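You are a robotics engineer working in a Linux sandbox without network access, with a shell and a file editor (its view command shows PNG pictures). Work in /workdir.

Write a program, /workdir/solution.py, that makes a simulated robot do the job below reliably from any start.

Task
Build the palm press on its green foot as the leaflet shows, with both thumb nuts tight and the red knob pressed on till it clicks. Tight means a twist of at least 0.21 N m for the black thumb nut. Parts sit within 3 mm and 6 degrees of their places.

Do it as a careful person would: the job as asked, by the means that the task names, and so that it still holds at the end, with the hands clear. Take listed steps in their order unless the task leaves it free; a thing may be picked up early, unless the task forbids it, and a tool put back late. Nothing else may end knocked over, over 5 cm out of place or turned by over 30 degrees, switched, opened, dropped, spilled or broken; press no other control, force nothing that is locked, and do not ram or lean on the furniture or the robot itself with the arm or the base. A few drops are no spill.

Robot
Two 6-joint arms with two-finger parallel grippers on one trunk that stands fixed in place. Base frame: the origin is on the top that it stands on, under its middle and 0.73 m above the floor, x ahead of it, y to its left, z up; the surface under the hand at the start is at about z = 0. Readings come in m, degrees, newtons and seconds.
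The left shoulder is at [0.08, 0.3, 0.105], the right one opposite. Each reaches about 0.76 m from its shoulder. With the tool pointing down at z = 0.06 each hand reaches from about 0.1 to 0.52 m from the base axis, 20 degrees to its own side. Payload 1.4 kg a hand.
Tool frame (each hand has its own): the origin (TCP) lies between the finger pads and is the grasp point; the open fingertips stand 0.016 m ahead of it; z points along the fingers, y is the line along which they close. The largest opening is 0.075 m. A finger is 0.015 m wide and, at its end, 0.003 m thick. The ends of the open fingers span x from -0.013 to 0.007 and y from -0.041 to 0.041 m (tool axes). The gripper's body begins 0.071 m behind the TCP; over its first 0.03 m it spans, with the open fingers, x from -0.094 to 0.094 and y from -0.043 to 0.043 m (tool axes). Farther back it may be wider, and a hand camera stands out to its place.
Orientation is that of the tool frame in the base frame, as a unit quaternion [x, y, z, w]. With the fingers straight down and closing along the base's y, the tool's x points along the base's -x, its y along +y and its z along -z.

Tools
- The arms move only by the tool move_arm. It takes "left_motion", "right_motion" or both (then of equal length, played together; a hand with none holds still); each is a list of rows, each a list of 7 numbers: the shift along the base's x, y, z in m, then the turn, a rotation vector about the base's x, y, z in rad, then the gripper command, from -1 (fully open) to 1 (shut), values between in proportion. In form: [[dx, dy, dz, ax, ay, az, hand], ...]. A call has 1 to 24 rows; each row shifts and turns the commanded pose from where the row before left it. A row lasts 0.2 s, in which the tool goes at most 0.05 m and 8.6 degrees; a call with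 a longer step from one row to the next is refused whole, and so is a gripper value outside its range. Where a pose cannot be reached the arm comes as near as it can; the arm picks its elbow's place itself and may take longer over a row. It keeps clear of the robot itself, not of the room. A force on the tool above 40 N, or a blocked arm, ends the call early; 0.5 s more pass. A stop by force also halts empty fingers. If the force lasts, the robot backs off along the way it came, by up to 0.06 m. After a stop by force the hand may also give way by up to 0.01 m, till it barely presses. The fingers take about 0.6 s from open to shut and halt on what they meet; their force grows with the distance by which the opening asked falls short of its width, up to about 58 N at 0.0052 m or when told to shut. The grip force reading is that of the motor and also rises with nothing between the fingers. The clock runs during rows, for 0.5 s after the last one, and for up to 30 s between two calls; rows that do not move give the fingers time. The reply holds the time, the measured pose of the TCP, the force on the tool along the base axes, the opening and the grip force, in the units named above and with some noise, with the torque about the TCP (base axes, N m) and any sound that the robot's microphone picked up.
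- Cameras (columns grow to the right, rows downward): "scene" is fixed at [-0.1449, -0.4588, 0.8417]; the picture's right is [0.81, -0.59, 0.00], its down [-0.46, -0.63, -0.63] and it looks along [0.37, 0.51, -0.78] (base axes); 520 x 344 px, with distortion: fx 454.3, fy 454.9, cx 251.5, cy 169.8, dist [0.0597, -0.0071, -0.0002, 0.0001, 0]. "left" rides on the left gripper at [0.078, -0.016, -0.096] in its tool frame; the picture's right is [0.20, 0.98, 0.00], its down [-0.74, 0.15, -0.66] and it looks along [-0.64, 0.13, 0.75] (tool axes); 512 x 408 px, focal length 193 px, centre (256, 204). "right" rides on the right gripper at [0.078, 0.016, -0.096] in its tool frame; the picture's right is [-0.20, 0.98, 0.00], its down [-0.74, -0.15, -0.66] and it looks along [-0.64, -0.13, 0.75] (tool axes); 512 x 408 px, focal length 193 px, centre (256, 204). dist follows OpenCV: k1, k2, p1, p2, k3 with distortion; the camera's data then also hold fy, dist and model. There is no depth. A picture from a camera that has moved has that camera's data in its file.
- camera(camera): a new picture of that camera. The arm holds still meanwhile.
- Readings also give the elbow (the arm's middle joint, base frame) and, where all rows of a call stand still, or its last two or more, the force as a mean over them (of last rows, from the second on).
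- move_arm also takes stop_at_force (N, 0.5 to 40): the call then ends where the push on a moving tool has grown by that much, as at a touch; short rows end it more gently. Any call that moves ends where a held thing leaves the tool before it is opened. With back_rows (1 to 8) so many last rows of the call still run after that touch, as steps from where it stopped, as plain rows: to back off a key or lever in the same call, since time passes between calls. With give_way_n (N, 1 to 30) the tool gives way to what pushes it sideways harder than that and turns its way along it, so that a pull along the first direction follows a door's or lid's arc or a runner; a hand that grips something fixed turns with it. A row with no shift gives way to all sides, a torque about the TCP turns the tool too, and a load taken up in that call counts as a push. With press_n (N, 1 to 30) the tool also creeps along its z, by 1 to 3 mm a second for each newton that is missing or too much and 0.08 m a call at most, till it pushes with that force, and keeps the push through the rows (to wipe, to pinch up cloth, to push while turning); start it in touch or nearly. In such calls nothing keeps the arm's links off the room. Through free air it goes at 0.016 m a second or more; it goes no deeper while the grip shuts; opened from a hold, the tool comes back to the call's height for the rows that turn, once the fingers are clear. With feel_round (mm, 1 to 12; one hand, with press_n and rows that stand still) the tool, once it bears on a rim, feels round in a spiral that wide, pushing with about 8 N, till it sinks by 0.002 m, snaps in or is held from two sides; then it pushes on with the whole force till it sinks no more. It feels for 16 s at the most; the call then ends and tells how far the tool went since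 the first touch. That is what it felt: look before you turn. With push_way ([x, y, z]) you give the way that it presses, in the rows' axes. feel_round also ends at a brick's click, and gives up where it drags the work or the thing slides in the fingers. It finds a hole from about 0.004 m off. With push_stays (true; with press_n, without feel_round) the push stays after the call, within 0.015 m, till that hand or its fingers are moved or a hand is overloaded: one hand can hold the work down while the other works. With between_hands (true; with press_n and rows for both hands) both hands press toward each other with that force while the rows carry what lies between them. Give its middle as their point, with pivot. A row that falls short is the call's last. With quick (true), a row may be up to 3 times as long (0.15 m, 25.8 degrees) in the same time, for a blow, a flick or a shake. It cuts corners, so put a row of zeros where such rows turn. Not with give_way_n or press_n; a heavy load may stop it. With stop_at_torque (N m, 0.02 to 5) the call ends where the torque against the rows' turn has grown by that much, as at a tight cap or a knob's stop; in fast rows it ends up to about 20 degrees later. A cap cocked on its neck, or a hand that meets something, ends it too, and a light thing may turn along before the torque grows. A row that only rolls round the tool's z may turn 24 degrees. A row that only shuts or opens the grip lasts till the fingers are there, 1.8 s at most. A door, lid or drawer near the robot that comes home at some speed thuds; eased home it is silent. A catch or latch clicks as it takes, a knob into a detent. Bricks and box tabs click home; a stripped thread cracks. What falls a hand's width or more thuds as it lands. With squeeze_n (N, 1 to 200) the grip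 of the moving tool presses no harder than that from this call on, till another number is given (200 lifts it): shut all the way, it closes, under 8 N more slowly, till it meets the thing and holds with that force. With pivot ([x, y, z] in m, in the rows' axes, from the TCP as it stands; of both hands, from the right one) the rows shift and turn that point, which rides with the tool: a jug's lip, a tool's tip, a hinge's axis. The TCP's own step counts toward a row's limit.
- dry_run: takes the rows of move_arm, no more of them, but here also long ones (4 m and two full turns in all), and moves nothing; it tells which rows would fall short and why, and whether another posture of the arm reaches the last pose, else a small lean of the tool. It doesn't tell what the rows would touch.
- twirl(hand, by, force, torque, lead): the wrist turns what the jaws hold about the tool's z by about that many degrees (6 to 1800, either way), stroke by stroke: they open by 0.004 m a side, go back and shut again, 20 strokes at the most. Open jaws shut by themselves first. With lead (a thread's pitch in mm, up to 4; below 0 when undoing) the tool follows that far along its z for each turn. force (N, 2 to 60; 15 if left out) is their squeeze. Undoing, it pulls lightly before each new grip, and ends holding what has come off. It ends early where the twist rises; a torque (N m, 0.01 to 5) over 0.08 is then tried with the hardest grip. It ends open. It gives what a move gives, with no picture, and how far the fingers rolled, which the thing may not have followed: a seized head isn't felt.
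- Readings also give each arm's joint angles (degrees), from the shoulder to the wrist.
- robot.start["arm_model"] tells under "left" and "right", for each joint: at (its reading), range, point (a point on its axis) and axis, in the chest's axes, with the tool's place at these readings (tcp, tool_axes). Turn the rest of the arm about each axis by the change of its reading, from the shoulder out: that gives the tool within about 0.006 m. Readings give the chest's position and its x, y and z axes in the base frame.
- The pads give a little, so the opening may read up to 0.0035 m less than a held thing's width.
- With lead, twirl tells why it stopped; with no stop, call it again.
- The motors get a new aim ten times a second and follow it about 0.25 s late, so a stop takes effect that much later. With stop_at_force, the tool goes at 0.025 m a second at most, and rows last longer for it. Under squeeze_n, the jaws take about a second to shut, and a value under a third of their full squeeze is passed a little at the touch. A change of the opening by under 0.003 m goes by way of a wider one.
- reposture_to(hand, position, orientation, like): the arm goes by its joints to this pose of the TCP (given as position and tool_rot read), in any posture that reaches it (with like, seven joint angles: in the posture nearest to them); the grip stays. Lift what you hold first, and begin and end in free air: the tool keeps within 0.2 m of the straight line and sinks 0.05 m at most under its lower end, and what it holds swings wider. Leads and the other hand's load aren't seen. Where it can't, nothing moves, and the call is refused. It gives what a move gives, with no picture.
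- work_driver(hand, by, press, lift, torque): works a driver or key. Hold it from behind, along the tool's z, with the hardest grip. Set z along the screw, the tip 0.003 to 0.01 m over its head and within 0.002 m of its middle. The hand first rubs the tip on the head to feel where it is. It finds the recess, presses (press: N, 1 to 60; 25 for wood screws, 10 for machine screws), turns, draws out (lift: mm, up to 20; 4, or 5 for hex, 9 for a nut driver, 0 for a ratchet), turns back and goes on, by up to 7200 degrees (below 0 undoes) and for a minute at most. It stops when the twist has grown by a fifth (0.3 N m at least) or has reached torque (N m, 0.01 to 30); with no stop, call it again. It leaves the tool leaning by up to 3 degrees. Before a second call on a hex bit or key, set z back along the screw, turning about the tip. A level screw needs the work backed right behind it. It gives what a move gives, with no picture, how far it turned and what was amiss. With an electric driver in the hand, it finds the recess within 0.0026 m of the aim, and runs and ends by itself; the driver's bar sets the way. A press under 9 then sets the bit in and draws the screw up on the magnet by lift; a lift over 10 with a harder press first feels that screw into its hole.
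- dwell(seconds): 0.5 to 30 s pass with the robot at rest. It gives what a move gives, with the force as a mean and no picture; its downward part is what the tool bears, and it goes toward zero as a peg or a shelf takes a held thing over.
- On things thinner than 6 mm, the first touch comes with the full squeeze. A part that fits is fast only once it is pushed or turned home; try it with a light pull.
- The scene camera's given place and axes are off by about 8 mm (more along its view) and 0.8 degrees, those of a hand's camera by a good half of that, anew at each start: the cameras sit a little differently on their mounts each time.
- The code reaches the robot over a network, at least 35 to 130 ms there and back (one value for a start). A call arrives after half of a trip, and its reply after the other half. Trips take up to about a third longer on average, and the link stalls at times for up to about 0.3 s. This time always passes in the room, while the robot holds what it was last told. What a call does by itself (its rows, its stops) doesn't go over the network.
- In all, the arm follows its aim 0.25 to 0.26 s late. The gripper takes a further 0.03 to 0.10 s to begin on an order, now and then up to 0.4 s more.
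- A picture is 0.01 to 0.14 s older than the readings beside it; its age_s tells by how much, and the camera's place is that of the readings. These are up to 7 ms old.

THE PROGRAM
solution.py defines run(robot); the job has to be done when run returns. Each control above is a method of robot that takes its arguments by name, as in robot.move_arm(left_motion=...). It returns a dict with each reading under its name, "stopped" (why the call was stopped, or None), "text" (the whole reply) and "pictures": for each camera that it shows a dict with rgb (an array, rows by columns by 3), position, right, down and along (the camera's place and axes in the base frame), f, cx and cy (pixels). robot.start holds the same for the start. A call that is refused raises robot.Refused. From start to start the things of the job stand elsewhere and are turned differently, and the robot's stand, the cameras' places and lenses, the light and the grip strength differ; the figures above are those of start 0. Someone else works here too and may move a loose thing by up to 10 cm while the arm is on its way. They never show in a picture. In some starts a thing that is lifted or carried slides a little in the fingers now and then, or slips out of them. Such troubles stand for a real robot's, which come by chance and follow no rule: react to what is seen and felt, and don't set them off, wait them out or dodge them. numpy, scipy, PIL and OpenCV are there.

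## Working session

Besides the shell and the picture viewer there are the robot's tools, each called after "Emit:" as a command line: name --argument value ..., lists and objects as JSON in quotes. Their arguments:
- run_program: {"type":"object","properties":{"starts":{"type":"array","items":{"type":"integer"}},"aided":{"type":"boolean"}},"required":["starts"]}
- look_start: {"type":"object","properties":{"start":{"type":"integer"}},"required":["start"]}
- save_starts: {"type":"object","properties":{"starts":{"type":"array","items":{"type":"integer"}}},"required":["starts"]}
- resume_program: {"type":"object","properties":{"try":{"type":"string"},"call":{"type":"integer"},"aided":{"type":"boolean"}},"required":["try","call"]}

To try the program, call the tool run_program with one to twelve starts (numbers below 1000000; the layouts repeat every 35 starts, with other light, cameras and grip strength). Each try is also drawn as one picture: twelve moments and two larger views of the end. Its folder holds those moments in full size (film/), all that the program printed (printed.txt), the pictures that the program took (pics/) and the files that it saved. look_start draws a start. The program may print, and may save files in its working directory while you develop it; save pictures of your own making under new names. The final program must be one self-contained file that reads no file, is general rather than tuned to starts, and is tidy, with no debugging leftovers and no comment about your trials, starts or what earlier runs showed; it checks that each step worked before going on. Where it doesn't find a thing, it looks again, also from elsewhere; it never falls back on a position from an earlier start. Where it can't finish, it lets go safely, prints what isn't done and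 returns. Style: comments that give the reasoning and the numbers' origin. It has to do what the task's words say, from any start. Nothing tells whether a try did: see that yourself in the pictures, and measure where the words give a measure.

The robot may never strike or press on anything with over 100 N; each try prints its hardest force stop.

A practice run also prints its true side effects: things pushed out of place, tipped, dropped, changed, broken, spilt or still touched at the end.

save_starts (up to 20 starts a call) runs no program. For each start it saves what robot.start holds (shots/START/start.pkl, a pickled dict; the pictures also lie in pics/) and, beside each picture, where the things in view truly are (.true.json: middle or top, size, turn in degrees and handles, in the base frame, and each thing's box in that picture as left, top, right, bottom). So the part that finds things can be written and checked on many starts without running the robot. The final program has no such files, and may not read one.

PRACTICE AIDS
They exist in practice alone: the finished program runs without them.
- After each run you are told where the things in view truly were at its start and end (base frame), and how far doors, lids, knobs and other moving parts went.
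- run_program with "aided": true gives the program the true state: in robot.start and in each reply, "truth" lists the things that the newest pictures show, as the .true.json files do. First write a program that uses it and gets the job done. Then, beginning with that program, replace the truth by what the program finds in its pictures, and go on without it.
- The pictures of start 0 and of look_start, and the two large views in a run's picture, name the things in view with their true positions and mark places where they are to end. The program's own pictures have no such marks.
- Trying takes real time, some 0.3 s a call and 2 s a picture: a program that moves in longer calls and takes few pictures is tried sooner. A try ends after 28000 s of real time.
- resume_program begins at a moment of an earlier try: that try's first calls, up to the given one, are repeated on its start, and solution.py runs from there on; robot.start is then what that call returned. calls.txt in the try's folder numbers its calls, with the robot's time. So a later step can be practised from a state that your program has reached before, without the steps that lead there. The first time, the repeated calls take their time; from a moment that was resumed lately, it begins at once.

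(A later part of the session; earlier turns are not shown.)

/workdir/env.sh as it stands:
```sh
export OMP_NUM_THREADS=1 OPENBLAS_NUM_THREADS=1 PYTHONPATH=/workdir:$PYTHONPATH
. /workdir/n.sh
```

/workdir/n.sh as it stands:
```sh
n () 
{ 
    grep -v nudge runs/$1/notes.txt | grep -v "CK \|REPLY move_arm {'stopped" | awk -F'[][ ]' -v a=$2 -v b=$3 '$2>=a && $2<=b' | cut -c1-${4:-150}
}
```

Emit:
run_program --starts '[114,95,83,88,108,110,91,92,93,90,97,82]'

```text
start 114: the program ran to its end; ended at 1048 s after 583 calls; force stops 0; side effects: none; picture: runs/034_start114/film.png
truly, at the start (base frame, m): brass nest die middle [0.209, 0.186, 0.01], turned -65.0 degrees; spacer sleeve middle [0.304, 0.156, 0.038], turned 137.0 degrees; spacer sleeve middle [0.255, 0.271, 0.038], turned -145.0 degrees; green press bridge middle [0.069, 0.146, 0.012], turned -88.0 degrees; steel ram middle [0.307, 0.11, 0.051], turned 0.0 degrees; black thumb nut middle [0.248, -0.096, 0.008], turned -116.0 degrees; black thumb nut middle [0.2, 0.283, 0.008], turned 47.0 degrees; red palm knob middle [0.127, 0.017, 0.016], turned 85.0 degrees; big plunger middle [0.337, 0.383, 0.016], turned -60.0 degrees; big plunger middle [0.299, 0.383, 0.016], turned -130.0 degrees; short steel spring coils middle [0.337, 0.427, 0.016], slid to 0.0 (shut 0.0, open 0.007); short steel spring middle [0.337, 0.427, 0.009], turned 90.0 degrees; ram holder middle [0.33, -0.155, 0.019], turned -90.0 degrees; big plunger middle [0.261, 0.383, 0.016], turned 160.0 degrees; short steel spring coils middle [0.299, 0.427, 0.016], slid to 0.0 (shut 0.0, open 0.007); spring and plunger holder middle [0.28, 0.405, 0.006], turned -90.0 degrees
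truly, at the end (base frame, m): brass nest die middle [0.231, 0.06, 0.02], turned -116.0 degrees; spacer sleeve middle [0.23, 0.009, 0.056], turned 106.0 degrees; spacer sleeve middle [0.23, 0.111, 0.055], turned 135.0 degrees; green press bridge middle [0.23, 0.06, 0.105], turned -90.0 degrees; return spring middle [0.229, 0.06, 0.116], turned 55.0 degrees; steel ram middle [0.23, 0.06, 0.106], turned -14.0 degrees; black thumb nut middle [0.23, 0.01, 0.116], turned -125.0 degrees; black thumb nut middle [0.23, 0.11, 0.116], turned -24.0 degrees; red palm knob middle [0.23, 0.06, 0.162], turned 114.0 degrees; return spring coils middle [0.229, 0.06, 0.13], slid to 0.0012 (shut 0.0, open 0.014); ram holder middle [0.33, -0.155, 0.019], turned -90.0 degrees; spring and plunger holder middle [0.28, 0.405, 0.006], turned -90.0 degrees; palm press leaflet middle [0.513, 0.085, 0.133], turned -92.0 degrees; set of cord locks leaflet middle [0.494, 0.6, 0.133], turned -90.0 degrees
truly, parts that move: short steel spring coils slides from 0 (shut) to 7 (open) mm: 0 at the start, 0 to 0 on the way, 0 at the end; return spring coils slides from 0 (shut) to 14 (open) mm: 0 at the start, 0 to 2.5 on the way, 1.2 at the end
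The press is built, both nuts are tight and the knob has clicked.

start 95: the program ran to its end; ended at 1441 s after 754 calls; force stops 0; side effects: none; picture: runs/034_start95/film.png
truly, at the start (base frame, m): brass nest die middle [0.489, 0.376, 0.01], turned 54.0 degrees; spacer sleeve middle [0.127, 0.219, 0.038], turned -85.0 degrees; spacer sleeve middle [0.295, 0.336, 0.038], turned -108.0 degrees; green press bridge middle [0.16, 0.02, 0.012], turned -14.0 degrees; return spring middle [0.41, 0.282, 0.008], turned -76.0 degrees; steel ram middle [0.159, 0.17, 0.051], turned -36.0 degrees; black thumb nut middle [0.355, 0.382, 0.008], turned 84.0 degrees; black thumb nut middle [0.147, 0.355, 0.008], turned 158.0 degrees; red palm knob middle [0.292, -0.193, 0.016], turned -156.0 degrees; return spring coils middle [0.41, 0.282, 0.023], slid to 0.0 (shut 0.0, open 0.014); big plunger middle [0.387, 0.483, 0.016], turned -60.0 degrees; big plunger middle [0.349, 0.483, 0.016], turned -130.0 degrees; big plunger middle [0.311, 0.483, 0.016], turned 160.0 degrees; big plunger middle [0.273, 0.483, 0.016], turned 90.0 degrees; spring and plunger holder middle [0.33, 0.505, 0.006], turned -90.0 degrees; short steel spring coils middle [0.387, 0.527, 0.016], slid to 0.0 (shut 0.0, open 0.007)
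truly, at the end (base frame, m): brass nest die middle [0.28, 0.16, 0.02], turned -36.0 degrees; spacer sleeve middle [0.28, 0.209, 0.055], turned -155.0 degrees; spacer sleeve middle [0.28, 0.11, 0.056], turned -150.0 degrees; green press bridge middle [0.28, 0.16, 0.105], turned 90.0 degrees; return spring middle [0.28, 0.161, 0.116], turned -96.0 degrees; steel ram middle [0.28, 0.159, 0.106], turned -44.0 degrees; black thumb nut middle [0.28, 0.11, 0.116], turned 7.0 degrees; black thumb nut middle [0.28, 0.21, 0.116], turned 179.0 degrees; red palm knob middle [0.28, 0.159, 0.162], turned -115.0 degrees; return spring coils middle [0.28, 0.161, 0.13], slid to 0.0009 (shut 0.0, open 0.014); big plunger middle [0.311, 0.483, 0.016], turned 160.0 degrees; big plunger middle [0.349, 0.483, 0.016], turned -130.0 degrees; big plunger middle [0.273, 0.483, 0.016], turned 90.0 degrees; big plunger middle [0.387, 0.483, 0.016], turned -60.0 degrees; spring and plunger holder middle [0.33, 0.505, 0.006], turned -90.0 degrees; palm press leaflet middle [0.578, 0.111, 0.133], turned -80.0 degrees
truly, parts that move: return spring coils slides from 0 (shut) to 14 (open) mm: 0 at the start, 0 to 4 on the way, 0.9 at the end; short steel spring coils slides from 0 (shut) to 7 (open) mm: 0 at the start, 0 to 0 on the way, 0 at the end
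right arm: out of reach
right arm: out of reach
right arm: out of reach
right arm: out of reach
right arm: out of reach
right arm: out of reach
right arm: out of reach
right arm: out of reach
the bridge sticks above its seat
The press is built, both nuts are tight and the knob has clicked.

start 83: the program ran to its end; ended at 1222 s after 619 calls; force stops 0; side effects: none; picture: runs/034_start83/film.png
truly, at the start (base frame, m): brass nest die middle [0.239, 0.297, 0.01], turned 8.0 degrees; spacer sleeve middle [0.236, 0.23, 0.038], turned -8.0 degrees; spacer sleeve middle [0.205, 0.169, 0.038], turned 176.0 degrees; green press bridge middle [0.195, -0.077, 0.012], turned 39.0 degrees; return spring middle [0.34, 0.128, 0.008], turned -171.0 degrees; steel ram middle [0.338, 0.074, 0.051], turned -53.0 degrees; black thumb nut middle [0.112, 0.187, 0.008], turned 70.0 degrees; black thumb nut middle [0.137, 0.117, 0.008], turned -16.0 degrees; red palm knob middle [0.386, -0.228, 0.016], turned -65.0 degrees; big plunger middle [0.387, 0.433, 0.016], turned -60.0 degrees; big plunger middle [0.349, 0.433, 0.016], turned -130.0 degrees; big plunger middle [0.311, 0.433, 0.016], turned 160.0 degrees; return spring coils middle [0.34, 0.128, 0.023], slid to 0.0 (shut 0.0, open 0.014); spring and plunger holder middle [0.33, 0.455, 0.006], turned -90.0 degrees; short steel spring coils middle [0.387, 0.477, 0.016], slid to 0.0 (shut 0.0, open 0.007); big plunger middle [0.273, 0.433, 0.016], turned 90.0 degrees
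truly, at the end (base frame, m): brass nest die middle [0.28, 0.11, 0.02], turned -162.0 degrees; spacer sleeve middle [0.28, 0.161, 0.056], turned -53.0 degrees; spacer sleeve middle [0.28, 0.06, 0.055], turned 170.0 degrees; green press bridge middle [0.28, 0.111, 0.105], turned 90.0 degrees; return spring middle [0.279, 0.111, 0.116], turned 39.0 degrees; steel ram middle [0.28, 0.11, 0.106], turned -73.0 degrees; black thumb nut middle [0.28, 0.16, 0.116], turned -24.0 degrees; black thumb nut middle [0.28, 0.06, 0.116], turned -74.0 degrees; red palm knob middle [0.28, 0.11, 0.162], turned -14.0 degrees; return spring coils middle [0.28, 0.111, 0.13], slid to 0.0012 (shut 0.0, open 0.014); big plunger middle [0.311, 0.433, 0.016], turned 160.0 degrees; big plunger middle [0.349, 0.433, 0.016], turned -130.0 degrees; big plunger middle [0.273, 0.433, 0.016], turned 90.0 degrees; big plunger middle [0.387, 0.433, 0.016], turned -60.0 degrees; spring and plunger holder middle [0.33, 0.455, 0.006], turned -90.0 degrees; ram holder middle [0.38, -0.105, 0.019], turned -90.0 degrees
truly, parts that move: return spring coils slides from 0 (shut) to 14 (open) mm: 0 at the start, 0 to 1.6 on the way, 1.2 at the end; short steel spring coils slides from 0 (shut) to 7 (open) mm: 0 at the start, 0 to 0 on the way, 0 at the end
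the bridge has slid in the fingers
left arm: stopped in row 1 (left hand): the held thing left the tool; the commanded pose is now the measured one
the bridge has slipped out of the fingers
right arm: stopped in row 12 (right hand): the held thing left the tool; the commanded pose is now the measured one
the bridge has slipped out of the fingers
The press is built, both nuts are tight and the knob has clicked.

start 88: the program ran to its end; ended at 1067 s after 589 calls; force stops 0; side effects: none; picture: runs/034_start88/film.png
truly, at the start (base frame, m): brass nest die middle [0.352, 0.113, 0.01], turned -50.0 degrees; spacer sleeve middle [0.281, 0.25, 0.038], turned -162.0 degrees; spacer sleeve middle [0.221, 0.095, 0.038], turned 164.0 degrees; green press bridge middle [0.132, -0.045, 0.012], turned 61.0 degrees; return spring middle [0.261, -0.251, 0.008], turned -99.0 degrees; steel ram middle [0.213, 0.174, 0.051], turned -177.0 degrees; black thumb nut middle [0.116, 0.189, 0.008], turned -18.0 degrees; black thumb nut middle [0.352, -0.061, 0.008], turned 53.0 degrees; red palm knob middle [0.286, -0.054, 0.016], turned 96.0 degrees; big plunger middle [0.387, 0.383, 0.016], turned -60.0 degrees; big plunger middle [0.349, 0.383, 0.016], turned -130.0 degrees; big plunger middle [0.311, 0.383, 0.016], turned 160.0 degrees; short steel spring coils middle [0.387, 0.427, 0.016], slid to 0.0 (shut 0.0, open 0.007); spring and plunger holder middle [0.33, 0.405, 0.006], turned -90.0 degrees; short steel spring middle [0.387, 0.427, 0.009], turned 90.0 degrees; short steel spring coils middle [0.349, 0.427, 0.016], slid to 0.0 (shut 0.0, open 0.007)
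truly, at the end (base frame, m): brass nest die middle [0.279, 0.06, 0.02], turned -100.0 degrees; spacer sleeve middle [0.281, 0.11, 0.056], turned 163.0 degrees; spacer sleeve middle [0.28, 0.01, 0.056], turned 175.0 degrees; green press bridge middle [0.28, 0.06, 0.105], turned 90.0 degrees; return spring middle [0.261, -0.251, 0.008], turned -99.0 degrees; steel ram middle [0.213, 0.174, 0.051], turned -177.0 degrees; black thumb nut middle [-0.027, 0.233, 0.015], turned 162.0 degrees; black thumb nut middle [0.28, 0.01, 0.116], turned 39.0 degrees; red palm knob middle [0.286, -0.054, 0.016], turned 96.0 degrees; big plunger middle [0.311, 0.383, 0.016], turned 160.0 degrees; big plunger middle [0.349, 0.383, 0.016], turned -130.0 degrees; big plunger middle [0.273, 0.383, 0.016], turned 90.0 degrees; big plunger middle [0.387, 0.383, 0.016], turned -60.0 degrees; return spring coils middle [0.261, -0.251, 0.023], slid to 0.0 (shut 0.0, open 0.014); spring and plunger holder middle [0.33, 0.405, 0.006], turned -90.0 degrees; ram holder middle [0.38, -0.155, 0.019], turned -90.0 degrees
truly, parts that move: short steel spring coils slides from 0 (shut) to 7 (open) mm: 0 at the start, 0 to 0 on the way, 0 at the end; return spring coils slides from 0 (shut) to 14 (open) mm: 0 at the start, 0 to 0 on the way, 0 at the end
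right arm: stopped in row 15 (right hand): the held thing left the tool; the commanded pose is now the measured one
the nut has slipped out of the fingers
the nut is not where it was expected
Stopped, as the nut is nowhere to be seen. Not fitted: nut, spring, ram, knob.

start 108: the program ran to its end; ended at 1346 s after 775 calls; force stops 0; side effects: none; picture: runs/034_start108/film.png
truly, at the start (base frame, m): brass nest die middle [0.167, -0.069, 0.01], turned 137.0 degrees; spacer sleeve middle [0.386, -0.042, 0.038], turned 96.0 degrees; spacer sleeve middle [0.456, 0.336, 0.038], turned -4.0 degrees; green press bridge middle [0.248, -0.224, 0.012], turned 176.0 degrees; return spring middle [0.307, -0.16, 0.008], turned -37.0 degrees; steel ram middle [0.368, 0.137, 0.051], turned 127.0 degrees; black thumb nut middle [0.253, -0.092, 0.008], turned 121.0 degrees; black thumb nut middle [0.315, -0.101, 0.008], turned 174.0 degrees; red palm knob middle [0.431, 0.042, 0.016], turned -89.0 degrees; big plunger middle [0.387, 0.383, 0.016], turned -60.0 degrees; big plunger middle [0.349, 0.383, 0.016], turned -130.0 degrees; big plunger middle [0.311, 0.383, 0.016], turned 160.0 degrees; short steel spring coils middle [0.387, 0.427, 0.016], slid to 0.0 (shut 0.0, open 0.007); short steel spring middle [0.387, 0.427, 0.009], turned 90.0 degrees; spring and plunger holder middle [0.33, 0.405, 0.006], turned -90.0 degrees; short steel spring coils middle [0.349, 0.427, 0.016], slid to 0.0 (shut 0.0, open 0.007)
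truly, at the end (base frame, m): brass nest die middle [0.28, 0.06, 0.02], turned 139.0 degrees; spacer sleeve middle [0.28, 0.01, 0.056], turned 116.0 degrees; spacer sleeve middle [0.28, 0.11, 0.056], turned -31.0 degrees; green press bridge middle [0.28, 0.06, 0.105], turned -90.0 degrees; return spring middle [0.281, 0.059, 0.116], turned -8.0 degrees; steel ram middle [0.281, 0.059, 0.106], turned 107.0 degrees; black thumb nut middle [0.28, 0.01, 0.116], turned 103.0 degrees; black thumb nut middle [0.28, 0.11, 0.116], turned 167.0 degrees; red palm knob middle [0.281, 0.059, 0.162], turned -79.0 degrees; return spring coils middle [0.281, 0.059, 0.13], slid to 0.0012 (shut 0.0, open 0.014); big plunger middle [0.311, 0.383, 0.016], turned 160.0 degrees; big plunger middle [0.349, 0.383, 0.016], turned -130.0 degrees; big plunger middle [0.273, 0.383, 0.016], turned 90.0 degrees; big plunger middle [0.387, 0.383, 0.016], turned -60.0 degrees; spring and plunger holder middle [0.33, 0.405, 0.006], turned -90.0 degrees; ram holder middle [0.38, -0.155, 0.019], turned -90.0 degrees
truly, parts that move: short steel spring coils slides from 0 (shut) to 7 (open) mm: 0 at the start, 0 to 0 on the way, 0 at the end; return spring coils slides from 0 (shut) to 14 (open) mm: 0 at the start, 0 to 1.6 on the way, 1.2 at the end
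the die does not go in
the nut is not where it was expected
The press is built, both nuts are tight and the knob has clicked.

start 110: the program ran to its end; ended at 1109 s after 606 calls; force stops 0; side effects: none; picture: runs/034_start110/film.png
truly, at the start (base frame, m): brass nest die middle [0.137, 0.132, 0.01], turned 138.0 degrees; spacer sleeve middle [0.333, 0.016, 0.038], turned 108.0 degrees; green press bridge middle [0.235, -0.317, 0.012], turned 109.0 degrees; return spring middle [0.264, -0.078, 0.008], turned -83.0 degrees; steel ram middle [0.088, -0.023, 0.051], turned 20.0 degrees; black thumb nut middle [0.166, 0.058, 0.008], turned -41.0 degrees; red palm knob middle [0.248, -0.15, 0.016], turned 45.0 degrees; big plunger middle [0.337, 0.383, 0.016], turned -60.0 degrees; big plunger middle [0.299, 0.383, 0.016], turned -130.0 degrees; short steel spring coils middle [0.337, 0.427, 0.016], slid to 0.0 (shut 0.0, open 0.007); short steel spring middle [0.337, 0.427, 0.009], turned 90.0 degrees; ram holder middle [0.33, -0.155, 0.019], turned -90.0 degrees; big plunger middle [0.261, 0.383, 0.016], turned 160.0 degrees; short steel spring coils middle [0.299, 0.427, 0.016], slid to 0.0 (shut 0.0, open 0.007); spring and plunger holder middle [0.28, 0.405, 0.006], turned -90.0 degrees; short steel spring middle [0.299, 0.427, 0.009], turned 90.0 degrees
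truly, at the end (base frame, m): spacer sleeve middle [0.23, 0.01, 0.056], turned 120.0 degrees; green press bridge middle [0.23, 0.059, 0.105], turned -90.0 degrees; return spring middle [0.23, 0.058, 0.116], turned -70.0 degrees; steel ram middle [0.23, 0.06, 0.106], turned 2.0 degrees; black thumb nut middle [0.23, 0.01, 0.116], turned 174.0 degrees; black thumb nut middle [0.23, 0.11, 0.116], turned -131.0 degrees; red palm knob middle [0.23, 0.06, 0.162], turned 67.0 degrees; big plunger middle [0.337, 0.383, 0.016], turned -60.0 degrees; big plunger middle [0.299, 0.383, 0.016], turned -130.0 degrees; big plunger middle [0.261, 0.383, 0.016], turned 160.0 degrees; return spring coils middle [0.23, 0.058, 0.13], slid to 0.0012 (shut 0.0, open 0.014); short steel spring coils middle [0.337, 0.427, 0.016], slid to 0.0 (shut 0.0, open 0.007); short steel spring coils middle [0.299, 0.427, 0.016], slid to 0.0 (shut 0.0, open 0.007); big plunger middle [0.223, 0.383, 0.016], turned 90.0 degrees; short steel spring coils middle [0.261, 0.427, 0.016], slid to 0.0 (shut 0.0, open 0.007); spring and plunger holder middle [0.28, 0.405, 0.006], turned -90.0 degrees
truly, parts that move: short steel spring coils slides from 0 (shut) to 7 (open) mm: 0 at the start, 0 to 0 on the way, 0 at the end; return spring coils slides from 0 (shut) to 14 (open) mm: 0 at the start, 0 to 2.7 on the way, 1.2 at the end
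the bridge is not where it was expected
The press is built, both nuts are tight and the knob has clicked.

start 91: the program ran to its end; ended at 1212 s after 711 calls; force stops 0; side effects: none; picture: runs/034_start91/film.png
truly, at the start (base frame, m): brass nest die middle [0.25, 0.134, 0.01], turned 88.0 degrees; spacer sleeve middle [0.339, 0.097, 0.038], turned -29.0 degrees; spacer sleeve middle [0.41, 0.093, 0.038], turned -169.0 degrees; green press bridge middle [0.11, -0.131, 0.012], turned 139.0 degrees; return spring middle [0.337, -0.07, 0.008], turned 18.0 degrees; steel ram middle [0.417, -0.319, 0.051], turned -165.0 degrees; black thumb nut middle [0.34, -0.02, 0.008], turned 176.0 degrees; black thumb nut middle [0.367, -0.168, 0.008], turned -116.0 degrees; red palm knob middle [0.292, -0.223, 0.016], turned -43.0 degrees; big plunger middle [0.387, 0.283, 0.016], turned -60.0 degrees; short steel spring coils middle [0.387, 0.327, 0.016], slid to 0.0 (shut 0.0, open 0.007); big plunger middle [0.349, 0.283, 0.016], turned -130.0 degrees; short steel spring middle [0.387, 0.327, 0.009], turned 90.0 degrees; ram holder middle [0.38, -0.255, 0.019], turned -90.0 degrees; short steel spring coils middle [0.349, 0.327, 0.016], slid to 0.0 (shut 0.0, open 0.007); short steel spring middle [0.349, 0.327, 0.009], turned 90.0 degrees
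truly, at the end (base frame, m): brass nest die middle [0.28, -0.04, 0.02], turned -74.0 degrees; spacer sleeve middle [0.28, -0.09, 0.055], turned -10.0 degrees; spacer sleeve middle [0.28, 0.01, 0.056], turned 169.0 degrees; green press bridge middle [0.28, -0.04, 0.105], turned 90.0 degrees; return spring middle [0.279, -0.04, 0.116], turned 177.0 degrees; steel ram middle [0.28, -0.04, 0.106], turned -117.0 degrees; black thumb nut middle [0.28, -0.09, 0.116], turned -134.0 degrees; black thumb nut middle [0.28, 0.01, 0.116], turned -112.0 degrees; red palm knob middle [0.28, -0.04, 0.162], turned -14.0 degrees; ram holder middle [0.38, -0.255, 0.019], turned -90.0 degrees; return spring coils middle [0.279, -0.04, 0.13], slid to 0.0012 (shut 0.0, open 0.014); short steel spring coils middle [0.311, 0.327, 0.016], slid to 0.0 (shut 0.0, open 0.007); big plunger middle [0.311, 0.283, 0.016], turned 160.0 degrees; short steel spring coils middle [0.349, 0.327, 0.016], slid to 0.0 (shut 0.0, open 0.007); big plunger middle [0.349, 0.283, 0.016], turned -130.0 degrees; big plunger middle [0.273, 0.283, 0.016], turned 90.0 degrees
truly, parts that move: short steel spring coils slides from 0 (shut) to 7 (open) mm: 0 at the start, 0 to 0 on the way, 0 at the end; return spring coils slides from 0 (shut) to 14 (open) mm: 0 at the start, 0 to 2.1 on the way, 1.2 at the end
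The press is built, both nuts are tight and the knob has clicked.

start 92: the program ran to its end; ended at 1124 s after 636 calls; force stops 0; side effects: none; picture: runs/034_start92/film.png
truly, at the start (base frame, m): brass nest die middle [0.276, 0.213, 0.01], turned -162.0 degrees; spacer sleeve middle [0.203, 0.021, 0.038], turned 53.0 degrees; spacer sleeve middle [0.441, 0.198, 0.038], turned -45.0 degrees; green press bridge middle [0.338, 0.251, 0.012], turned -84.0 degrees; steel ram middle [0.332, 0.14, 0.051], turned 93.0 degrees; black thumb nut middle [0.444, 0.33, 0.008], turned -141.0 degrees; black thumb nut middle [0.317, 0.01, 0.008], turned 77.0 degrees; red palm knob middle [0.268, -0.106, 0.016], turned -41.0 degrees; big plunger middle [0.387, 0.433, 0.016], turned -60.0 degrees; big plunger middle [0.349, 0.433, 0.016], turned -130.0 degrees; big plunger middle [0.311, 0.433, 0.016], turned 160.0 degrees; spring and plunger holder middle [0.33, 0.455, 0.006], turned -90.0 degrees; short steel spring coils middle [0.387, 0.477, 0.016], slid to 0.0 (shut 0.0, open 0.007); big plunger middle [0.273, 0.433, 0.016], turned 90.0 degrees; short steel spring coils middle [0.349, 0.477, 0.016], slid to 0.0 (shut 0.0, open 0.007); ram holder middle [0.38, -0.105, 0.019], turned -90.0 degrees
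truly, at the end (base frame, m): brass nest die middle [0.28, 0.11, 0.02], turned -94.0 degrees; spacer sleeve middle [0.28, 0.06, 0.056], turned 61.0 degrees; spacer sleeve middle [0.28, 0.16, 0.056], turned -53.0 degrees; green press bridge middle [0.28, 0.111, 0.105], turned -90.0 degrees; return spring middle [0.28, 0.11, 0.116], turned 134.0 degrees; steel ram middle [0.279, 0.111, 0.106], turned 33.0 degrees; black thumb nut middle [0.28, 0.16, 0.116], turned 135.0 degrees; black thumb nut middle [0.28, 0.06, 0.116], turned 22.0 degrees; red palm knob middle [0.279, 0.111, 0.162], turned -45.0 degrees; return spring coils middle [0.28, 0.11, 0.13], slid to 0.0012 (shut 0.0, open 0.014); big plunger middle [0.311, 0.433, 0.016], turned 160.0 degrees; big plunger middle [0.349, 0.433, 0.016], turned -130.0 degrees; spring and plunger holder middle [0.33, 0.455, 0.006], turned -90.0 degrees; ram holder middle [0.38, -0.105, 0.019], turned -90.0 degrees
truly, parts that move: short steel spring coils slides from 0 (shut) to 7 (open) mm: 0 at the start, 0 to 0 on the way, 0 at the end; return spring coils slides from 0 (shut) to 14 (open) mm: 0 at the start, 0 to 1.2 on the way, 1.2 at the end
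the knob is not where it was expected
The press is built, both nuts are tight and the knob has clicked.

start 93: the program ran to its end; ended at 1648 s after 847 calls; force stops 0; side effects: none; picture: runs/034_start93/film.png
truly, at the start (base frame, m): brass nest die middle [0.358, -0.358, 0.01], turned -64.0 degrees; spacer sleeve middle [0.308, -0.308, 0.038], turned 27.0 degrees; spacer sleeve middle [0.203, -0.162, 0.038], turned -106.0 degrees; return spring middle [0.066, -0.587, 0.008], turned -155.0 degrees; steel ram middle [0.292, -0.447, 0.051], turned -153.0 degrees; black thumb nut middle [0.363, -0.177, 0.008], turned 33.0 degrees; black thumb nut middle [0.072, -0.143, 0.008], turned 55.0 degrees; red palm knob middle [0.262, -0.634, 0.016], turned -5.0 degrees; set of cord locks leaflet middle [0.498, 0.251, 0.133], turned -91.0 degrees; palm press leaflet middle [0.528, -0.236, 0.133], turned -81.0 degrees; red barrel tray middle [0.265, 0.445, 0.006], turned -90.0 degrees; ram holder middle [0.33, -0.505, 0.019], turned -90.0 degrees; short steel spring coils middle [0.337, 0.077, 0.016], slid to 0.0 (shut 0.0, open 0.007); short steel spring middle [0.337, 0.077, 0.009], turned 90.0 degrees; big plunger middle [0.337, 0.033, 0.016], turned -60.0 degrees; spring and plunger holder middle [0.28, 0.055, 0.006], turned -90.0 degrees
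truly, at the end (base frame, m): brass nest die middle [0.23, -0.29, 0.02], turned -15.0 degrees; spacer sleeve middle [0.23, -0.34, 0.056], turned 84.0 degrees; spacer sleeve middle [0.23, -0.24, 0.056], turned -103.0 degrees; green press bridge middle [0.23, -0.29, 0.105], turned -89.0 degrees; return spring middle [0.23, -0.29, 0.116], turned -65.0 degrees; steel ram middle [0.23, -0.29, 0.106], turned 161.0 degrees; black thumb nut middle [0.23, -0.34, 0.116], turned -72.0 degrees; black thumb nut middle [0.23, -0.24, 0.116], turned 20.0 degrees; red palm knob middle [0.23, -0.29, 0.162], turned 63.0 degrees; return spring coils middle [0.23, -0.29, 0.13], slid to 0.0012 (shut 0.0, open 0.014); palm press leaflet middle [0.534, -0.235, 0.133], turned -81.0 degrees; set of cord locks leaflet middle [0.498, 0.251, 0.133], turned -91.0 degrees; ram holder middle [0.33, -0.505, 0.019], turned -90.0 degrees
truly, parts that move: short steel spring coils slides from 0 (shut) to 7 (open) mm: 0 at the start, 0 to 0 on the way, 0 at the end; return spring coils slides from 0 (shut) to 14 (open) mm: 0 at the start, 0 to 4.3 on the way, 1.2 at the end
the sleeve has slid in the fingers
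right arm: stopped in row 8 (right hand): the held thing left the tool; the commanded pose is now the measured one
the ram has slipped out of the fingers
The press is built, both nuts are tight and the knob has clicked.

start 90: the program ran to its end; ended at 1069 s after 586 calls; force stops 0; side effects: none; picture: runs/034_start90/film.png
truly, at the start (base frame, m): brass nest die middle [0.411, 0.13, 0.01], turned 86.0 degrees; spacer sleeve middle [0.365, 0.023, 0.038], turned -138.0 degrees; spacer sleeve middle [0.143, 0.034, 0.038], turned 154.0 degrees; green press bridge middle [0.166, -0.107, 0.012], turned -150.0 degrees; return spring middle [0.192, 0.202, 0.008], turned 156.0 degrees; steel ram middle [0.424, -0.043, 0.051], turned -113.0 degrees; black thumb nut middle [0.213, 0.002, 0.008], turned 95.0 degrees; black thumb nut middle [0.364, 0.222, 0.008], turned -18.0 degrees; big plunger middle [0.387, 0.383, 0.016], turned -60.0 degrees; big plunger middle [0.349, 0.383, 0.016], turned -130.0 degrees; big plunger middle [0.311, 0.383, 0.016], turned 160.0 degrees; short steel spring coils middle [0.387, 0.427, 0.016], slid to 0.0 (shut 0.0, open 0.007); spring and plunger holder middle [0.33, 0.405, 0.006], turned -90.0 degrees; short steel spring middle [0.387, 0.427, 0.009], turned 90.0 degrees; short steel spring coils middle [0.349, 0.427, 0.016], slid to 0.0 (shut 0.0, open 0.007); ram holder middle [0.38, -0.155, 0.019], turned -90.0 degrees
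truly, at the end (base frame, m): brass nest die middle [0.28, 0.06, 0.02], turned 26.0 degrees; spacer sleeve middle [0.279, 0.11, 0.055], turned -132.0 degrees; spacer sleeve middle [0.28, 0.01, 0.055], turned 173.0 degrees; green press bridge middle [0.279, 0.06, 0.105], turned -90.0 degrees; return spring middle [0.28, 0.06, 0.116], turned 146.0 degrees; steel ram middle [0.279, 0.06, 0.106], turned -94.0 degrees; black thumb nut middle [0.28, 0.11, 0.116], turned 17.0 degrees; black thumb nut middle [0.28, 0.01, 0.116], turned -86.0 degrees; red palm knob middle [0.279, 0.06, 0.162], turned -171.0 degrees; big plunger middle [0.311, 0.383, 0.016], turned 160.0 degrees; big plunger middle [0.349, 0.383, 0.016], turned -130.0 degrees; big plunger middle [0.273, 0.383, 0.016], turned 90.0 degrees; big plunger middle [0.387, 0.383, 0.016], turned -60.0 degrees; spring and plunger holder middle [0.33, 0.405, 0.006], turned -90.0 degrees; ram holder middle [0.38, -0.155, 0.019], turned -90.0 degrees
truly, parts that move: short steel spring coils slides from 0 (shut) to 7 (open) mm: 0 at the start, 0 to 0 on the way, 0 at the end; return spring coils slides from 0 (shut) to 14 (open) mm: 0 at the start, 0 to 2 on the way, 1.2 at the end
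The press is built, both nuts are tight and the knob has clicked.

start 97: the program ran to its end; ended at 1044 s after 590 calls; force stops 0; side effects: none; picture: runs/034_start97/film.png
truly, at the start (base frame, m): brass nest die middle [0.305, 0.005, 0.01], turned 117.0 degrees; spacer sleeve middle [0.218, 0.247, 0.038], turned 152.0 degrees; spacer sleeve middle [0.336, 0.166, 0.038], turned -77.0 degrees; green press bridge middle [0.086, -0.029, 0.012], turned -97.0 degrees; steel ram middle [0.222, -0.017, 0.051], turned -120.0 degrees; black thumb nut middle [0.173, 0.163, 0.008], turned -115.0 degrees; black thumb nut middle [0.307, 0.267, 0.008], turned -84.0 degrees; red palm knob middle [0.429, 0.123, 0.016], turned 129.0 degrees; palm press leaflet middle [0.59, 0.215, 0.133], turned -87.0 degrees; big plunger middle [0.387, 0.483, 0.016], turned -60.0 degrees; big plunger middle [0.349, 0.483, 0.016], turned -130.0 degrees; big plunger middle [0.311, 0.483, 0.016], turned 160.0 degrees; big plunger middle [0.273, 0.483, 0.016], turned 90.0 degrees; spring and plunger holder middle [0.33, 0.505, 0.006], turned -90.0 degrees; short steel spring coils middle [0.387, 0.527, 0.016], slid to 0.0 (shut 0.0, open 0.007); short steel spring coils middle [0.349, 0.527, 0.016], slid to 0.0 (shut 0.0, open 0.007)
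truly, at the end (base frame, m): brass nest die middle [0.28, 0.16, 0.02], turned 148.0 degrees; spacer sleeve middle [0.28, 0.21, 0.056], turned 102.0 degrees; spacer sleeve middle [0.28, 0.11, 0.056], turned -85.0 degrees; green press bridge middle [0.28, 0.161, 0.105], turned 90.0 degrees; return spring middle [0.279, 0.16, 0.116], turned -108.0 degrees; steel ram middle [0.28, 0.16, 0.106], turned -91.0 degrees; black thumb nut middle [0.28, 0.11, 0.116], turned -149.0 degrees; black thumb nut middle [0.28, 0.21, 0.116], turned -110.0 degrees; red palm knob middle [0.28, 0.16, 0.162], turned 160.0 degrees; return spring coils middle [0.279, 0.16, 0.13], slid to 0.0012 (shut 0.0, open 0.014); big plunger middle [0.311, 0.483, 0.016], turned 160.0 degrees; big plunger middle [0.349, 0.483, 0.016], turned -130.0 degrees; big plunger middle [0.273, 0.483, 0.016], turned 90.0 degrees; big plunger middle [0.387, 0.483, 0.016], turned -60.0 degrees; palm press leaflet middle [0.59, 0.215, 0.133], turned -87.0 degrees; spring and plunger holder middle [0.33, 0.505, 0.006], turned -90.0 degrees
truly, parts that move: short steel spring coils slides from 0 (shut) to 7 (open) mm: 0 at the start, 0 to 0 on the way, 0 at the end; return spring coils slides from 0 (shut) to 14 (open) mm: 0 at the start, 0 to 4.4 on the way, 1.2 at the end
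The press is built, both nuts are tight and the knob has clicked.

start 82: the program ran to its end; ended at 1167 s after 671 calls; force stops 0; side effects: none; picture: runs/034_start82/film.png
truly, at the start (base frame, m): brass nest die middle [0.403, 0.065, 0.01], turned 72.0 degrees; spacer sleeve middle [0.363, -0.129, 0.038], turned 124.0 degrees; green press bridge middle [0.174, -0.31, 0.012], turned 118.0 degrees; return spring middle [0.425, -0.313, 0.008], turned 178.0 degrees; steel ram middle [0.162, -0.064, 0.051], turned -140.0 degrees; black thumb nut middle [0.257, 0.111, 0.008], turned -167.0 degrees; black thumb nut middle [0.331, -0.176, 0.008], turned -89.0 degrees; red palm knob middle [0.363, -0.033, 0.016], turned 36.0 degrees; big plunger middle [0.387, 0.283, 0.016], turned -60.0 degrees; short steel spring coils middle [0.387, 0.327, 0.016], slid to 0.0 (shut 0.0, open 0.007); return spring coils middle [0.425, -0.313, 0.023], slid to 0.0 (shut 0.0, open 0.014); big plunger middle [0.349, 0.283, 0.016], turned -130.0 degrees; short steel spring middle [0.387, 0.327, 0.009], turned 90.0 degrees; ram holder middle [0.38, -0.255, 0.019], turned -90.0 degrees; short steel spring coils middle [0.349, 0.327, 0.016], slid to 0.0 (shut 0.0, open 0.007); short steel spring middle [0.349, 0.327, 0.009], turned 90.0 degrees
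truly, at the end (base frame, m): brass nest die middle [0.28, -0.04, 0.02], turned 122.0 degrees; spacer sleeve middle [0.279, -0.09, 0.056], turned 143.0 degrees; spacer sleeve middle [0.28, 0.01, 0.055], turned 18.0 degrees; green press bridge middle [0.279, -0.04, 0.105], turned -90.0 degrees; return spring middle [0.28, -0.04, 0.116], turned -96.0 degrees; steel ram middle [0.279, -0.04, 0.106], turned -163.0 degrees; black thumb nut middle [0.28, 0.01, 0.116], turned 164.0 degrees; black thumb nut middle [0.28, -0.09, 0.116], turned -96.0 degrees; red palm knob middle [0.279, -0.04, 0.162], turned 74.0 degrees; big plunger middle [0.311, 0.283, 0.016], turned 160.0 degrees; short steel spring coils middle [0.311, 0.327, 0.016], slid to 0.0 (shut 0.0, open 0.007); big plunger middle [0.273, 0.283, 0.016], turned 90.0 degrees; short steel spring coils middle [0.273, 0.327, 0.016], slid to 0.0 (shut 0.0, open 0.007); big plunger middle [0.349, 0.283, 0.016], turned -130.0 degrees; short steel spring coils middle [0.349, 0.327, 0.016], slid to 0.0 (shut 0.0, open 0.007); ram holder middle [0.38, -0.255, 0.019], turned -90.0 degrees
truly, parts that move: short steel spring coils slides from 0 (shut) to 7 (open) mm: 0 at the start, 0 to 0 on the way, 0 at the end; return spring coils slides from 0 (shut) to 14 (open) mm: 0 at the start, 0 to 2.7 on the way, 1.2 at the end
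left arm: out of reach
The press is built, both nuts are tight and the knob has clicked.
```

```bash
cd /workdir && . ./env.sh; grep -n "TROUBLE\|grasp \|sighted\|way out\|guard\|measure nut" runs/034_start88/notes.txt | cut -c1-150 | tail -22; echo; grep "TROUBLE\|grasp \|sighted\|way out\|guard" runs/034_start95/notes.txt | cut -c1-150 | tail -42
```

```text
25:[91 124s] grasp die 0.464 left [ 0.  0. 23.] 20.000 True
55:[126 195s] grasp sleeve 0.869 left [ 0.  0. 50.] -20.000 True
77:[154 234s] grasp sleeve 0.878 left [ 0.  0. 50.] -10.000 True
96:[179 268s] grasp bridge 0.864 left [ 0.   0.  13.5] -10.000 True
124:[212 312s] grasp nut 0.975 right [ 0.  0. 15.] -20.000 True
127:[220 324s] measure nut [-0.2 -0.6 -0.1] 0.546 []
147:[244 352s] measure nut [-1.  -0.2 -0.1] 0.379 []
164:[341 572s] grasp nut 0.827 right [ 0.  0. 15.] -40.000 True
167:[350 584s] measure nut [-0.5 -0.5  0. ] 0.449 []
175:[359 597s] TROUBLE right arm: stopped in row 15 (right hand): the held thing left the tool; the commanded pose is now the measured one
181:[382 632s] sighted nut [-0.008  0.433  0.015] 0.000 0.346 0.243
182:[382 632s] grasp nut 0.788 left [-4.  0. 15.] -53.973 True
183:[383 632s] guard refuses [-0.003  0.441  0.025] 12.000
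184:[383 632s] grasp nut 0.687 left [-4.  0. 15.] -72.021 True
185:[384 632s] guard refuses [-0.005  0.44   0.025] 12.000
186:[384 632s] grasp nut 0.611 left [-4.  0. 15.] -90.012 True
187:[385 632s] guard refuses [-0.006  0.439  0.025] 12.000
188:[385 632s] grasp nut 0.377 left [ 4.  0. 15.] 83.996 True
189:[386 632s] guard refuses [-0.003  0.442  0.024] 12.000
190:[386 632s] grasp nut 0.071 left [-4.  0. 15.] -53.973 True
192:[392 652s] measure nut [-11.1   9.5  -0. ] 0.000 []
193:[392 652s] TROUBLE the nut is not where it was expected

[234 369s] guard refuses [0.119 0.219 0.056] 12.000
[234 369s] grasp sleeve 0.239 right [ 0.  0. 50.] -50.000 True
[235 369s] guard refuses [0.122 0.216 0.052] 12.000
[235 369s] grasp sleeve 0.232 right [ 0.  0. 50.] -50.000 True
[236 369s] guard refuses [0.123 0.217 0.052] 12.000
[236 369s] grasp sleeve 0.443 left [ 0.  0. 66.] 20.000 [ 0.135 -0.07   0.   ]
[237 369s] guard refuses [0.118 0.22  0.072] 12.000
[237 369s] grasp sleeve 0.417 left [-0.  0. 66.] 10.000 [ 0.135 -0.07   0.   ]
[238 369s] guard refuses [0.117 0.22  0.072] 12.000
[238 369s] grasp sleeve 0.200 right [ 0.  0. 66.] -60.000 True
[247 409s] TROUBLE right arm: out of reach
[249 411s] grasp sleeve 0.166 right [ 0.  0. 66.] -60.000 True
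[257 422s] TROUBLE right arm: out of reach
[259 424s] grasp sleeve 0.322 left [-0.  0. 66.] 10.000 [ 0.135 -0.07   0.   ]
[264 436s] guard refuses [0.118 0.221 0.072] 12.000
[264 436s] grasp sleeve 0.087 right [ 0.  0. 50.] -50.000 True
[265 436s] guard refuses [0.122 0.215 0.052] 12.000
[265 436s] grasp sleeve 0.077 left [-0.  0. 50.] 40.000 True
[266 436s] guard refuses [0.118 0.217 0.056] 12.000
[266 436s] grasp sleeve 0.077 right [ 0.  0. 66.] -40.000 True
[275 490s] TROUBLE right arm: out of reach
[277 492s] grasp sleeve 0.078 right [ 0.  0. 66.] -50.000 True
[285 512s] TROUBLE right arm: out of reach
[287 515s] grasp sleeve 0.064 right [ 0.  0. 66.] -50.000 True
[295 536s] TROUBLE right arm: out of reach
[297 538s] grasp sleeve 0.060 right [ 0.  0. 66.] -60.000 True
[304 557s] TROUBLE right arm: out of reach
[306 560s] grasp sleeve 0.056 right [ 0.  0. 66.] -60.000 True
[314 580s] TROUBLE right arm: out of reach
[316 583s] grasp sleeve 0.077 right [ 0.  0. 66.] -40.000 True
[317 583s] guard refuses [0.121 0.217 0.07 ] 12.000
[317 583s] grasp sleeve 0.056 right [ 0.  0. 50.] -40.000 True
[318 583s] guard refuses [0.119 0.215 0.054] 4.000
[318 583s] grasp sleeve 0.035 right [ 0.  0. 66.] -40.000 True
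[346 660s] grasp bridge 0.784 left [ 0.   0.  13.5] 0.000 True
[378 702s] TROUBLE the bridge sticks above its seat
[390 718s] grasp bridge 0.445 left [-25.    0.   13.5] 30.000 True
[426 762s] grasp nut 0.975 left [ 0.  0. 15.] -10.000 True
[537 996s] grasp nut 0.370 left [-0.  0. 18.] 40.000 True
[665 1246s] grasp spring 0.969 left [-0.  0. 19.] -20.000 True
[694 1279s] grasp ram 0.941 left [-0.  0. 86.] -20.000 True
[721 1311s] grasp knob 0.930 left [ 0.  0. 21.] -30.000 True
```

```bash
cd /workdir && . ./env.sh && cat tx.py; n 034_start95 195 258 170 | grep -v "nudge"| head -60; python3 tx.py 034_start95 247 | cut -c1-900
```

```text
import pickle,sys
L=pickle.load(open('runs/%s/log.pkl'%sys.argv[1],'rb'))
for i in map(int,sys.argv[2:]):
    n,k,r=L[i]
    arm=[a for a in ('left','right') if a+'_motion' in k]
    print(i,n,' | '.join(l for l in (r if isinstance(r,str) else r['text']).split('\n') if not l.startswith(('left_','right_','chest','clock')) and 'joints allow' not in l or arm and l.startswith((arm[0]+'_pos',arm[0]+'_wrist',arm[0]+'_joint')))[:520])
[196 317s] travel right [0.149 0.167 0.136] safety 1.000 20 0 False
[198 323s] measure ram [ 2.3 -0.2 -0.1] 0.373 []
[206 333s] homed 6 [ 0.014 -0.076  0.549]
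[207 335s] gripped ram 26.500 54.200
[209 336s] held ram [ 0.2  0.7 -0.7  0.5 -0.  -0. ] 0.496 []
[210 336s] travel right [ 0.272 -0.023  0.105] safety 1.000 19 0 False
[212 341s] held ram [ 0.  -0.2 -0.1 -0.1  0.  -0. ] 0.439 []
[218 348s] measure ram [-1.9  1.  -0.1] 0.393 []
[218 348s] grasp sleeve 0.715 right [ 0.  0. 50.] -50.000 True
[219 348s] guard refuses [0.12  0.214 0.052] 12.000
[219 348s] grasp sleeve 0.665 right [ 0.  0. 66.] -60.000 True
[223 353s] travel right [0.12  0.214 0.111] safety 1.000 14 0 False
[225 357s] measure sleeve [0.2 0.3 0. ] 0.440 []
[227 359s] TROUBLE right arm: out of reach
[229 362s] grasp sleeve 0.535 left [ 0.  0. 50.] 30.000 True
[230 362s] travel right [ 0.316 -0.313  0.36 ] safety 1.000 24 0 False
[232 369s] guard refuses [0.118 0.219 0.056] 12.000
[232 369s] grasp sleeve 0.405 left [ 0.  0. 50.] 30.000 True
[233 369s] guard refuses [0.119 0.219 0.056] 12.000
[233 369s] grasp sleeve 0.502 right [ 0.  0. 50.] 30.000 [ 0.105 -0.1    0.   ]
[234 369s] guard refuses [0.119 0.219 0.056] 12.000
[234 369s] grasp sleeve 0.239 right [ 0.  0. 50.] -50.000 True
[235 369s] guard refuses [0.122 0.216 0.052] 12.000
[235 369s] grasp sleeve 0.232 right [ 0.  0. 50.] -50.000 True
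[236 369s] guard refuses [0.123 0.217 0.052] 12.000
[236 369s] grasp sleeve 0.443 left [ 0.  0. 66.] 20.000 [ 0.135 -0.07   0.   ]
[237 369s] guard refuses [0.118 0.22  0.072] 12.000
[237 369s] grasp sleeve 0.417 left [-0.  0. 66.] 10.000 [ 0.135 -0.07   0.   ]
[238 369s] guard refuses [0.117 0.22  0.072] 12.000
[238 369s] grasp sleeve 0.200 right [ 0.  0. 66.] -60.000 True
[242 400s] travel right [0.12  0.214 0.111] safety 1.000 24 0 False
[245 406s] measure sleeve [-0.4 -0.2  0. ] 0.454 []
[247 409s] TROUBLE right arm: out of reach
[249 411s] grasp sleeve 0.166 right [ 0.  0. 66.] -60.000 True
[253 417s] travel right [0.121 0.215 0.111] safety 1.000 7 0 False
[255 419s] measure sleeve [0.6 0.2 0.1] 0.437 []
[257 422s] TROUBLE right arm: out of reach
247 move_arm right_position: [0.1189, 0.2194, 0.0841] | right_wrist_force: [-0.8, 0.4, 1.1] | right_joint angles: [75.8, 23.0, 0.0, 105.6, -5.5, 60.5, -18.0] | right hand out of reach, approached as far as the arm can: row 3 (row 3: the arm would meet the robot's body; short by 0.007 m and 0.0 degrees)
```

```bash
cd /workdir && . ./env.sh && n 034_start108 88 260 150 | grep -v "nudge\|travel\|homed\|PRINT"| head -50; echo; n 034_start95 346 426 150 | grep -v "nudge\|travel\|homed\|PRINT"
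```

```text
[92 128s] fingers left 0.916 [-1.344 -2.818 -0.603  0.163 -0.257 -0.332]
[92 128s] fingers right 0.912 [-0.786  3.364  1.229 -0.179  0.038  0.215]
[92 128s] errors left [ 2. 13.  1.  2.  1.  2.  1.  1.  1.  1.  1. 10.  2.  4.  4.  3.  6.] prior 5.782
[92 128s] errors right [ 2. 13.  7.  2.  6. 37.  3.  3.  1.  2.  8.  1.] prior 6.469
[92 128s] errors left [ 2. 12.  1.  3.  1.  2.  1.  0.  1.  1. 12.  2.  4.  4.  3.  6.] prior 5.678
[92 128s] errors right [  1.   1.   8.   0.   6.   2.   3.   3.   2.   2.   7.   1. 252.] prior 6.336
[92 128s] errors left [  1.   1.   2.   6.   1.   4.   3.  77.   3.  15.   4.   9. 231. 167.   2.   1.   2.  95.] prior 5.005
[92 128s] errors right [  1.   3.  12.   0.   2.   1.   1.  10.   5.   4. 336.   5.   2.  21.   4.   7.] prior 7.005
[92 128s] errors left [ 1.  3.  1.  4.  1.  4.  2.  3.  3.  1.  5.  3.  6.  2.  4.  1.  2. 39.] prior 6.501
[92 128s] errors right [ 0.  1. 10.  0.  1.  1.  0.  2.  6.  1.  5.  3.  1.  5.  1.  5.] prior 7.701
[92 128s] errors left [ 1.  2.  2.  3.  1.  4.  2.  4.  2.  1.  5.  4.  5.  2.  3.  1.  2. 70.] prior 6.332
[92 128s] errors right [ 0.  1. 10.  0.  1.  2.  0.  2.  5.  1.  3.  3.  1.  3.  1.  6.] prior 7.745
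[92 128s] calibrated [16, 15] [[ 0.    -1.     0.     0.283] [ 1.     0.     0.     0.064]]
[92 128s] sighted nut [ 0.256 -0.088  0.007] 1.000 0.602 0.538
[92 128s] sighted nut [ 0.318 -0.098  0.007] 1.000 0.608 0.521
[92 128s] sighted knob [0.434 0.046 0.016] 1.000 0.516 0.554
[92 128s] sighted bridge [ 0.25  -0.221  0.012] 1.000 0.543 0.405
[92 128s] sighted ram [0.371 0.141 0.05 ] 1.000 0.385 0.539
[92 128s] sighted sleeve [0.459 0.34  0.037] 1.000 0.380 0.479
[92 128s] sighted sleeve [ 0.389 -0.039  0.037] 1.000 0.408 0.425
[92 128s] sighted die [ 0.169 -0.066  0.01 ] 1.000 0.464 0.287
[92 128s] sighted spring [ 0.31  -0.157  0.014] 1.000 0.248 0.451
[92 128s] grasp die 0.648 right [ 0.  0. 23.] 30.000 True
[99 162s] measure die [ 0.  -1.  -0.2] 0.464 []
[102 167s] gripped die 24.900 50.800
[104 168s] held die [-0.1 -0.3 -0.5 -0.  -0.3 -0. ] 0.470 []
[108 179s] held die [-0.2 -0.1  0.3 -0.   0.6  0. ] 0.509 []
[110 181s] held die [ 0.1 -0.  -0.3 -0.  -0.   0. ] 0.500 []
[110 181s] receiver [ 0.133 -0.123  0.045]
[114 186s] hover [ 0.544  0.713 12.436] [-0.589 -0.661  0.118]
[115 188s] tap die 0 2.065 [-0.3, -1.8, 0.5]
[120 194s] hover [-0.125  0.805 11.911] [-0.356 -0.425  0.28 ]
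[121 196s] tap die 1 2.469 [0.7, -0.7, 0.2]
[128 205s] hover [ 0.416  2.21  11.775] [-0.511 -0.794  0.395]
[129 207s] tap die 2 2.203 [-0.7, -2.5, 1.5]
[131 208s] held die [ 0.  -0.   0.2 -0.  -0.  -0. ] 0.490 []
[131 208s] receiver [ 0.415 -0.294  0.211]
[136 215s] hover [ 0.682  0.642 12.978] [-0.599 -0.9    0.56 ]
[137 216s] tap die 3 1.988 [-0.8, -2.4, 1.6]
[141 222s] hover [-0.618  1.022 11.365] [-0.11  -0.393 -0.144]
[142 223s] tap die 4 2.615 [-0.6, -1.3, 0.9]
[147 230s] hover [ 1.113  1.422 12.948] [-0.497 -1.152  0.308]
[148 232s] tap die 5 1.918 [-0.4, -1.5, 2.1]
[150 233s] held die [-0.1  0.   0.1 -0.   0.3  0. ] 0.503 []
[150 233s] receiver [ 0.285 -0.012  0.049]
[156 241s] hover [-0.603 -0.646 10.909] [-0.882 -0.98   0.408]
[157 243s] tap die 6 1.605 [-0.3, -1.4, 2.0]
[160 246s] hover [-0.557  2.145 13.478] [-0.338 -0.696  0.111]
[161 248s] tap die 7 1.869 [-1.2, -0.3, -0.2]
[165 254s] hover [ 1.812  0.135 12.071] [-0.881 -1.605  0.203]

[346 660s] measure sleeve [-0.6 -2.  -0.3] 0.490 []
[346 660s] grasp bridge 0.784 left [ 0.   0.  13.5] 0.000 True
[354 671s] measure bridge [-1.  -0.4  0.2] 0.516 []
[359 679s] gripped bridge 35.500 54.200
[361 680s] held bridge [ 0.6 -0.1 -0.1 -0.  -0.4  0.1] 0.505 []
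[364 685s] held bridge [-0.  -0.1  0.3  0.   0.2  0. ] 0.417 []
[366 687s] held bridge [-0.  -0.   0.1  0.   0.1  0. ] 0.429 []
[366 687s] receiver [-0.154  0.206  0.18 ]
[373 696s] hover [-0.39   0.667 33.519] [-0.259  0.108  0.15 ]
[374 698s] tap bridge 0 6.612 [-1.3, 0.4, -1.1]
[375 700s] home bridge 0 15.794 [0.3, -2.0, 10.9]
[376 701s] home bridge 4 14.463 [-1.6, -2.0, 17.1]
[377 702s] home bridge 8 14.225 [-2.1, -2.4, 20.0]
[378 702s] held bridge [-0.1 -0.1  0.2  0.1  0.3  0. ] 0.446 []
[378 702s] TROUBLE the bridge sticks above its seat
[384 711s] held bridge [ 0.1  0.2 -0.3  0.1 -0.1 -0. ] 0.478 []
[390 718s] measure bridge [0.  0.1 0.4] 0.540 []
[390 718s] grasp bridge 0.445 left [-25.    0.   13.5] 30.000 True
[396 724s] measure bridge [-0.8  0.2  0.2] 0.541 []
[402 733s] gripped bridge 35.900 54.400
[404 734s] held bridge [-0.6  0.1 -0.5  0.  -0.6  0.2] 0.416 []
[407 740s] held bridge [ 0.  -0.   0.2  0.   0.5 -0. ] 0.322 []
[409 742s] held bridge [-0.  -0.  -0.2  0.   0.4 -0. ] 0.326 []
[409 742s] receiver [-0.212 -0.24   0.011]
[419 754s] hover [-0.879  0.662 33.024] [0.105 0.727 0.136]
[420 756s] tap bridge 0 6.446 [0.3, -1.2, -1.8]
[421 757s] home bridge 0 4.194 [1.2, 0.4, 2.0]
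[422 758s] home bridge 4 2.190 [-1.4, 2.3, 6.0]
[426 762s] measure bridge [-0.4 -0.1  0. ] 0.355 []
[426 762s] grasp nut 0.975 left [ 0.  0. 15.] -10.000 True
```

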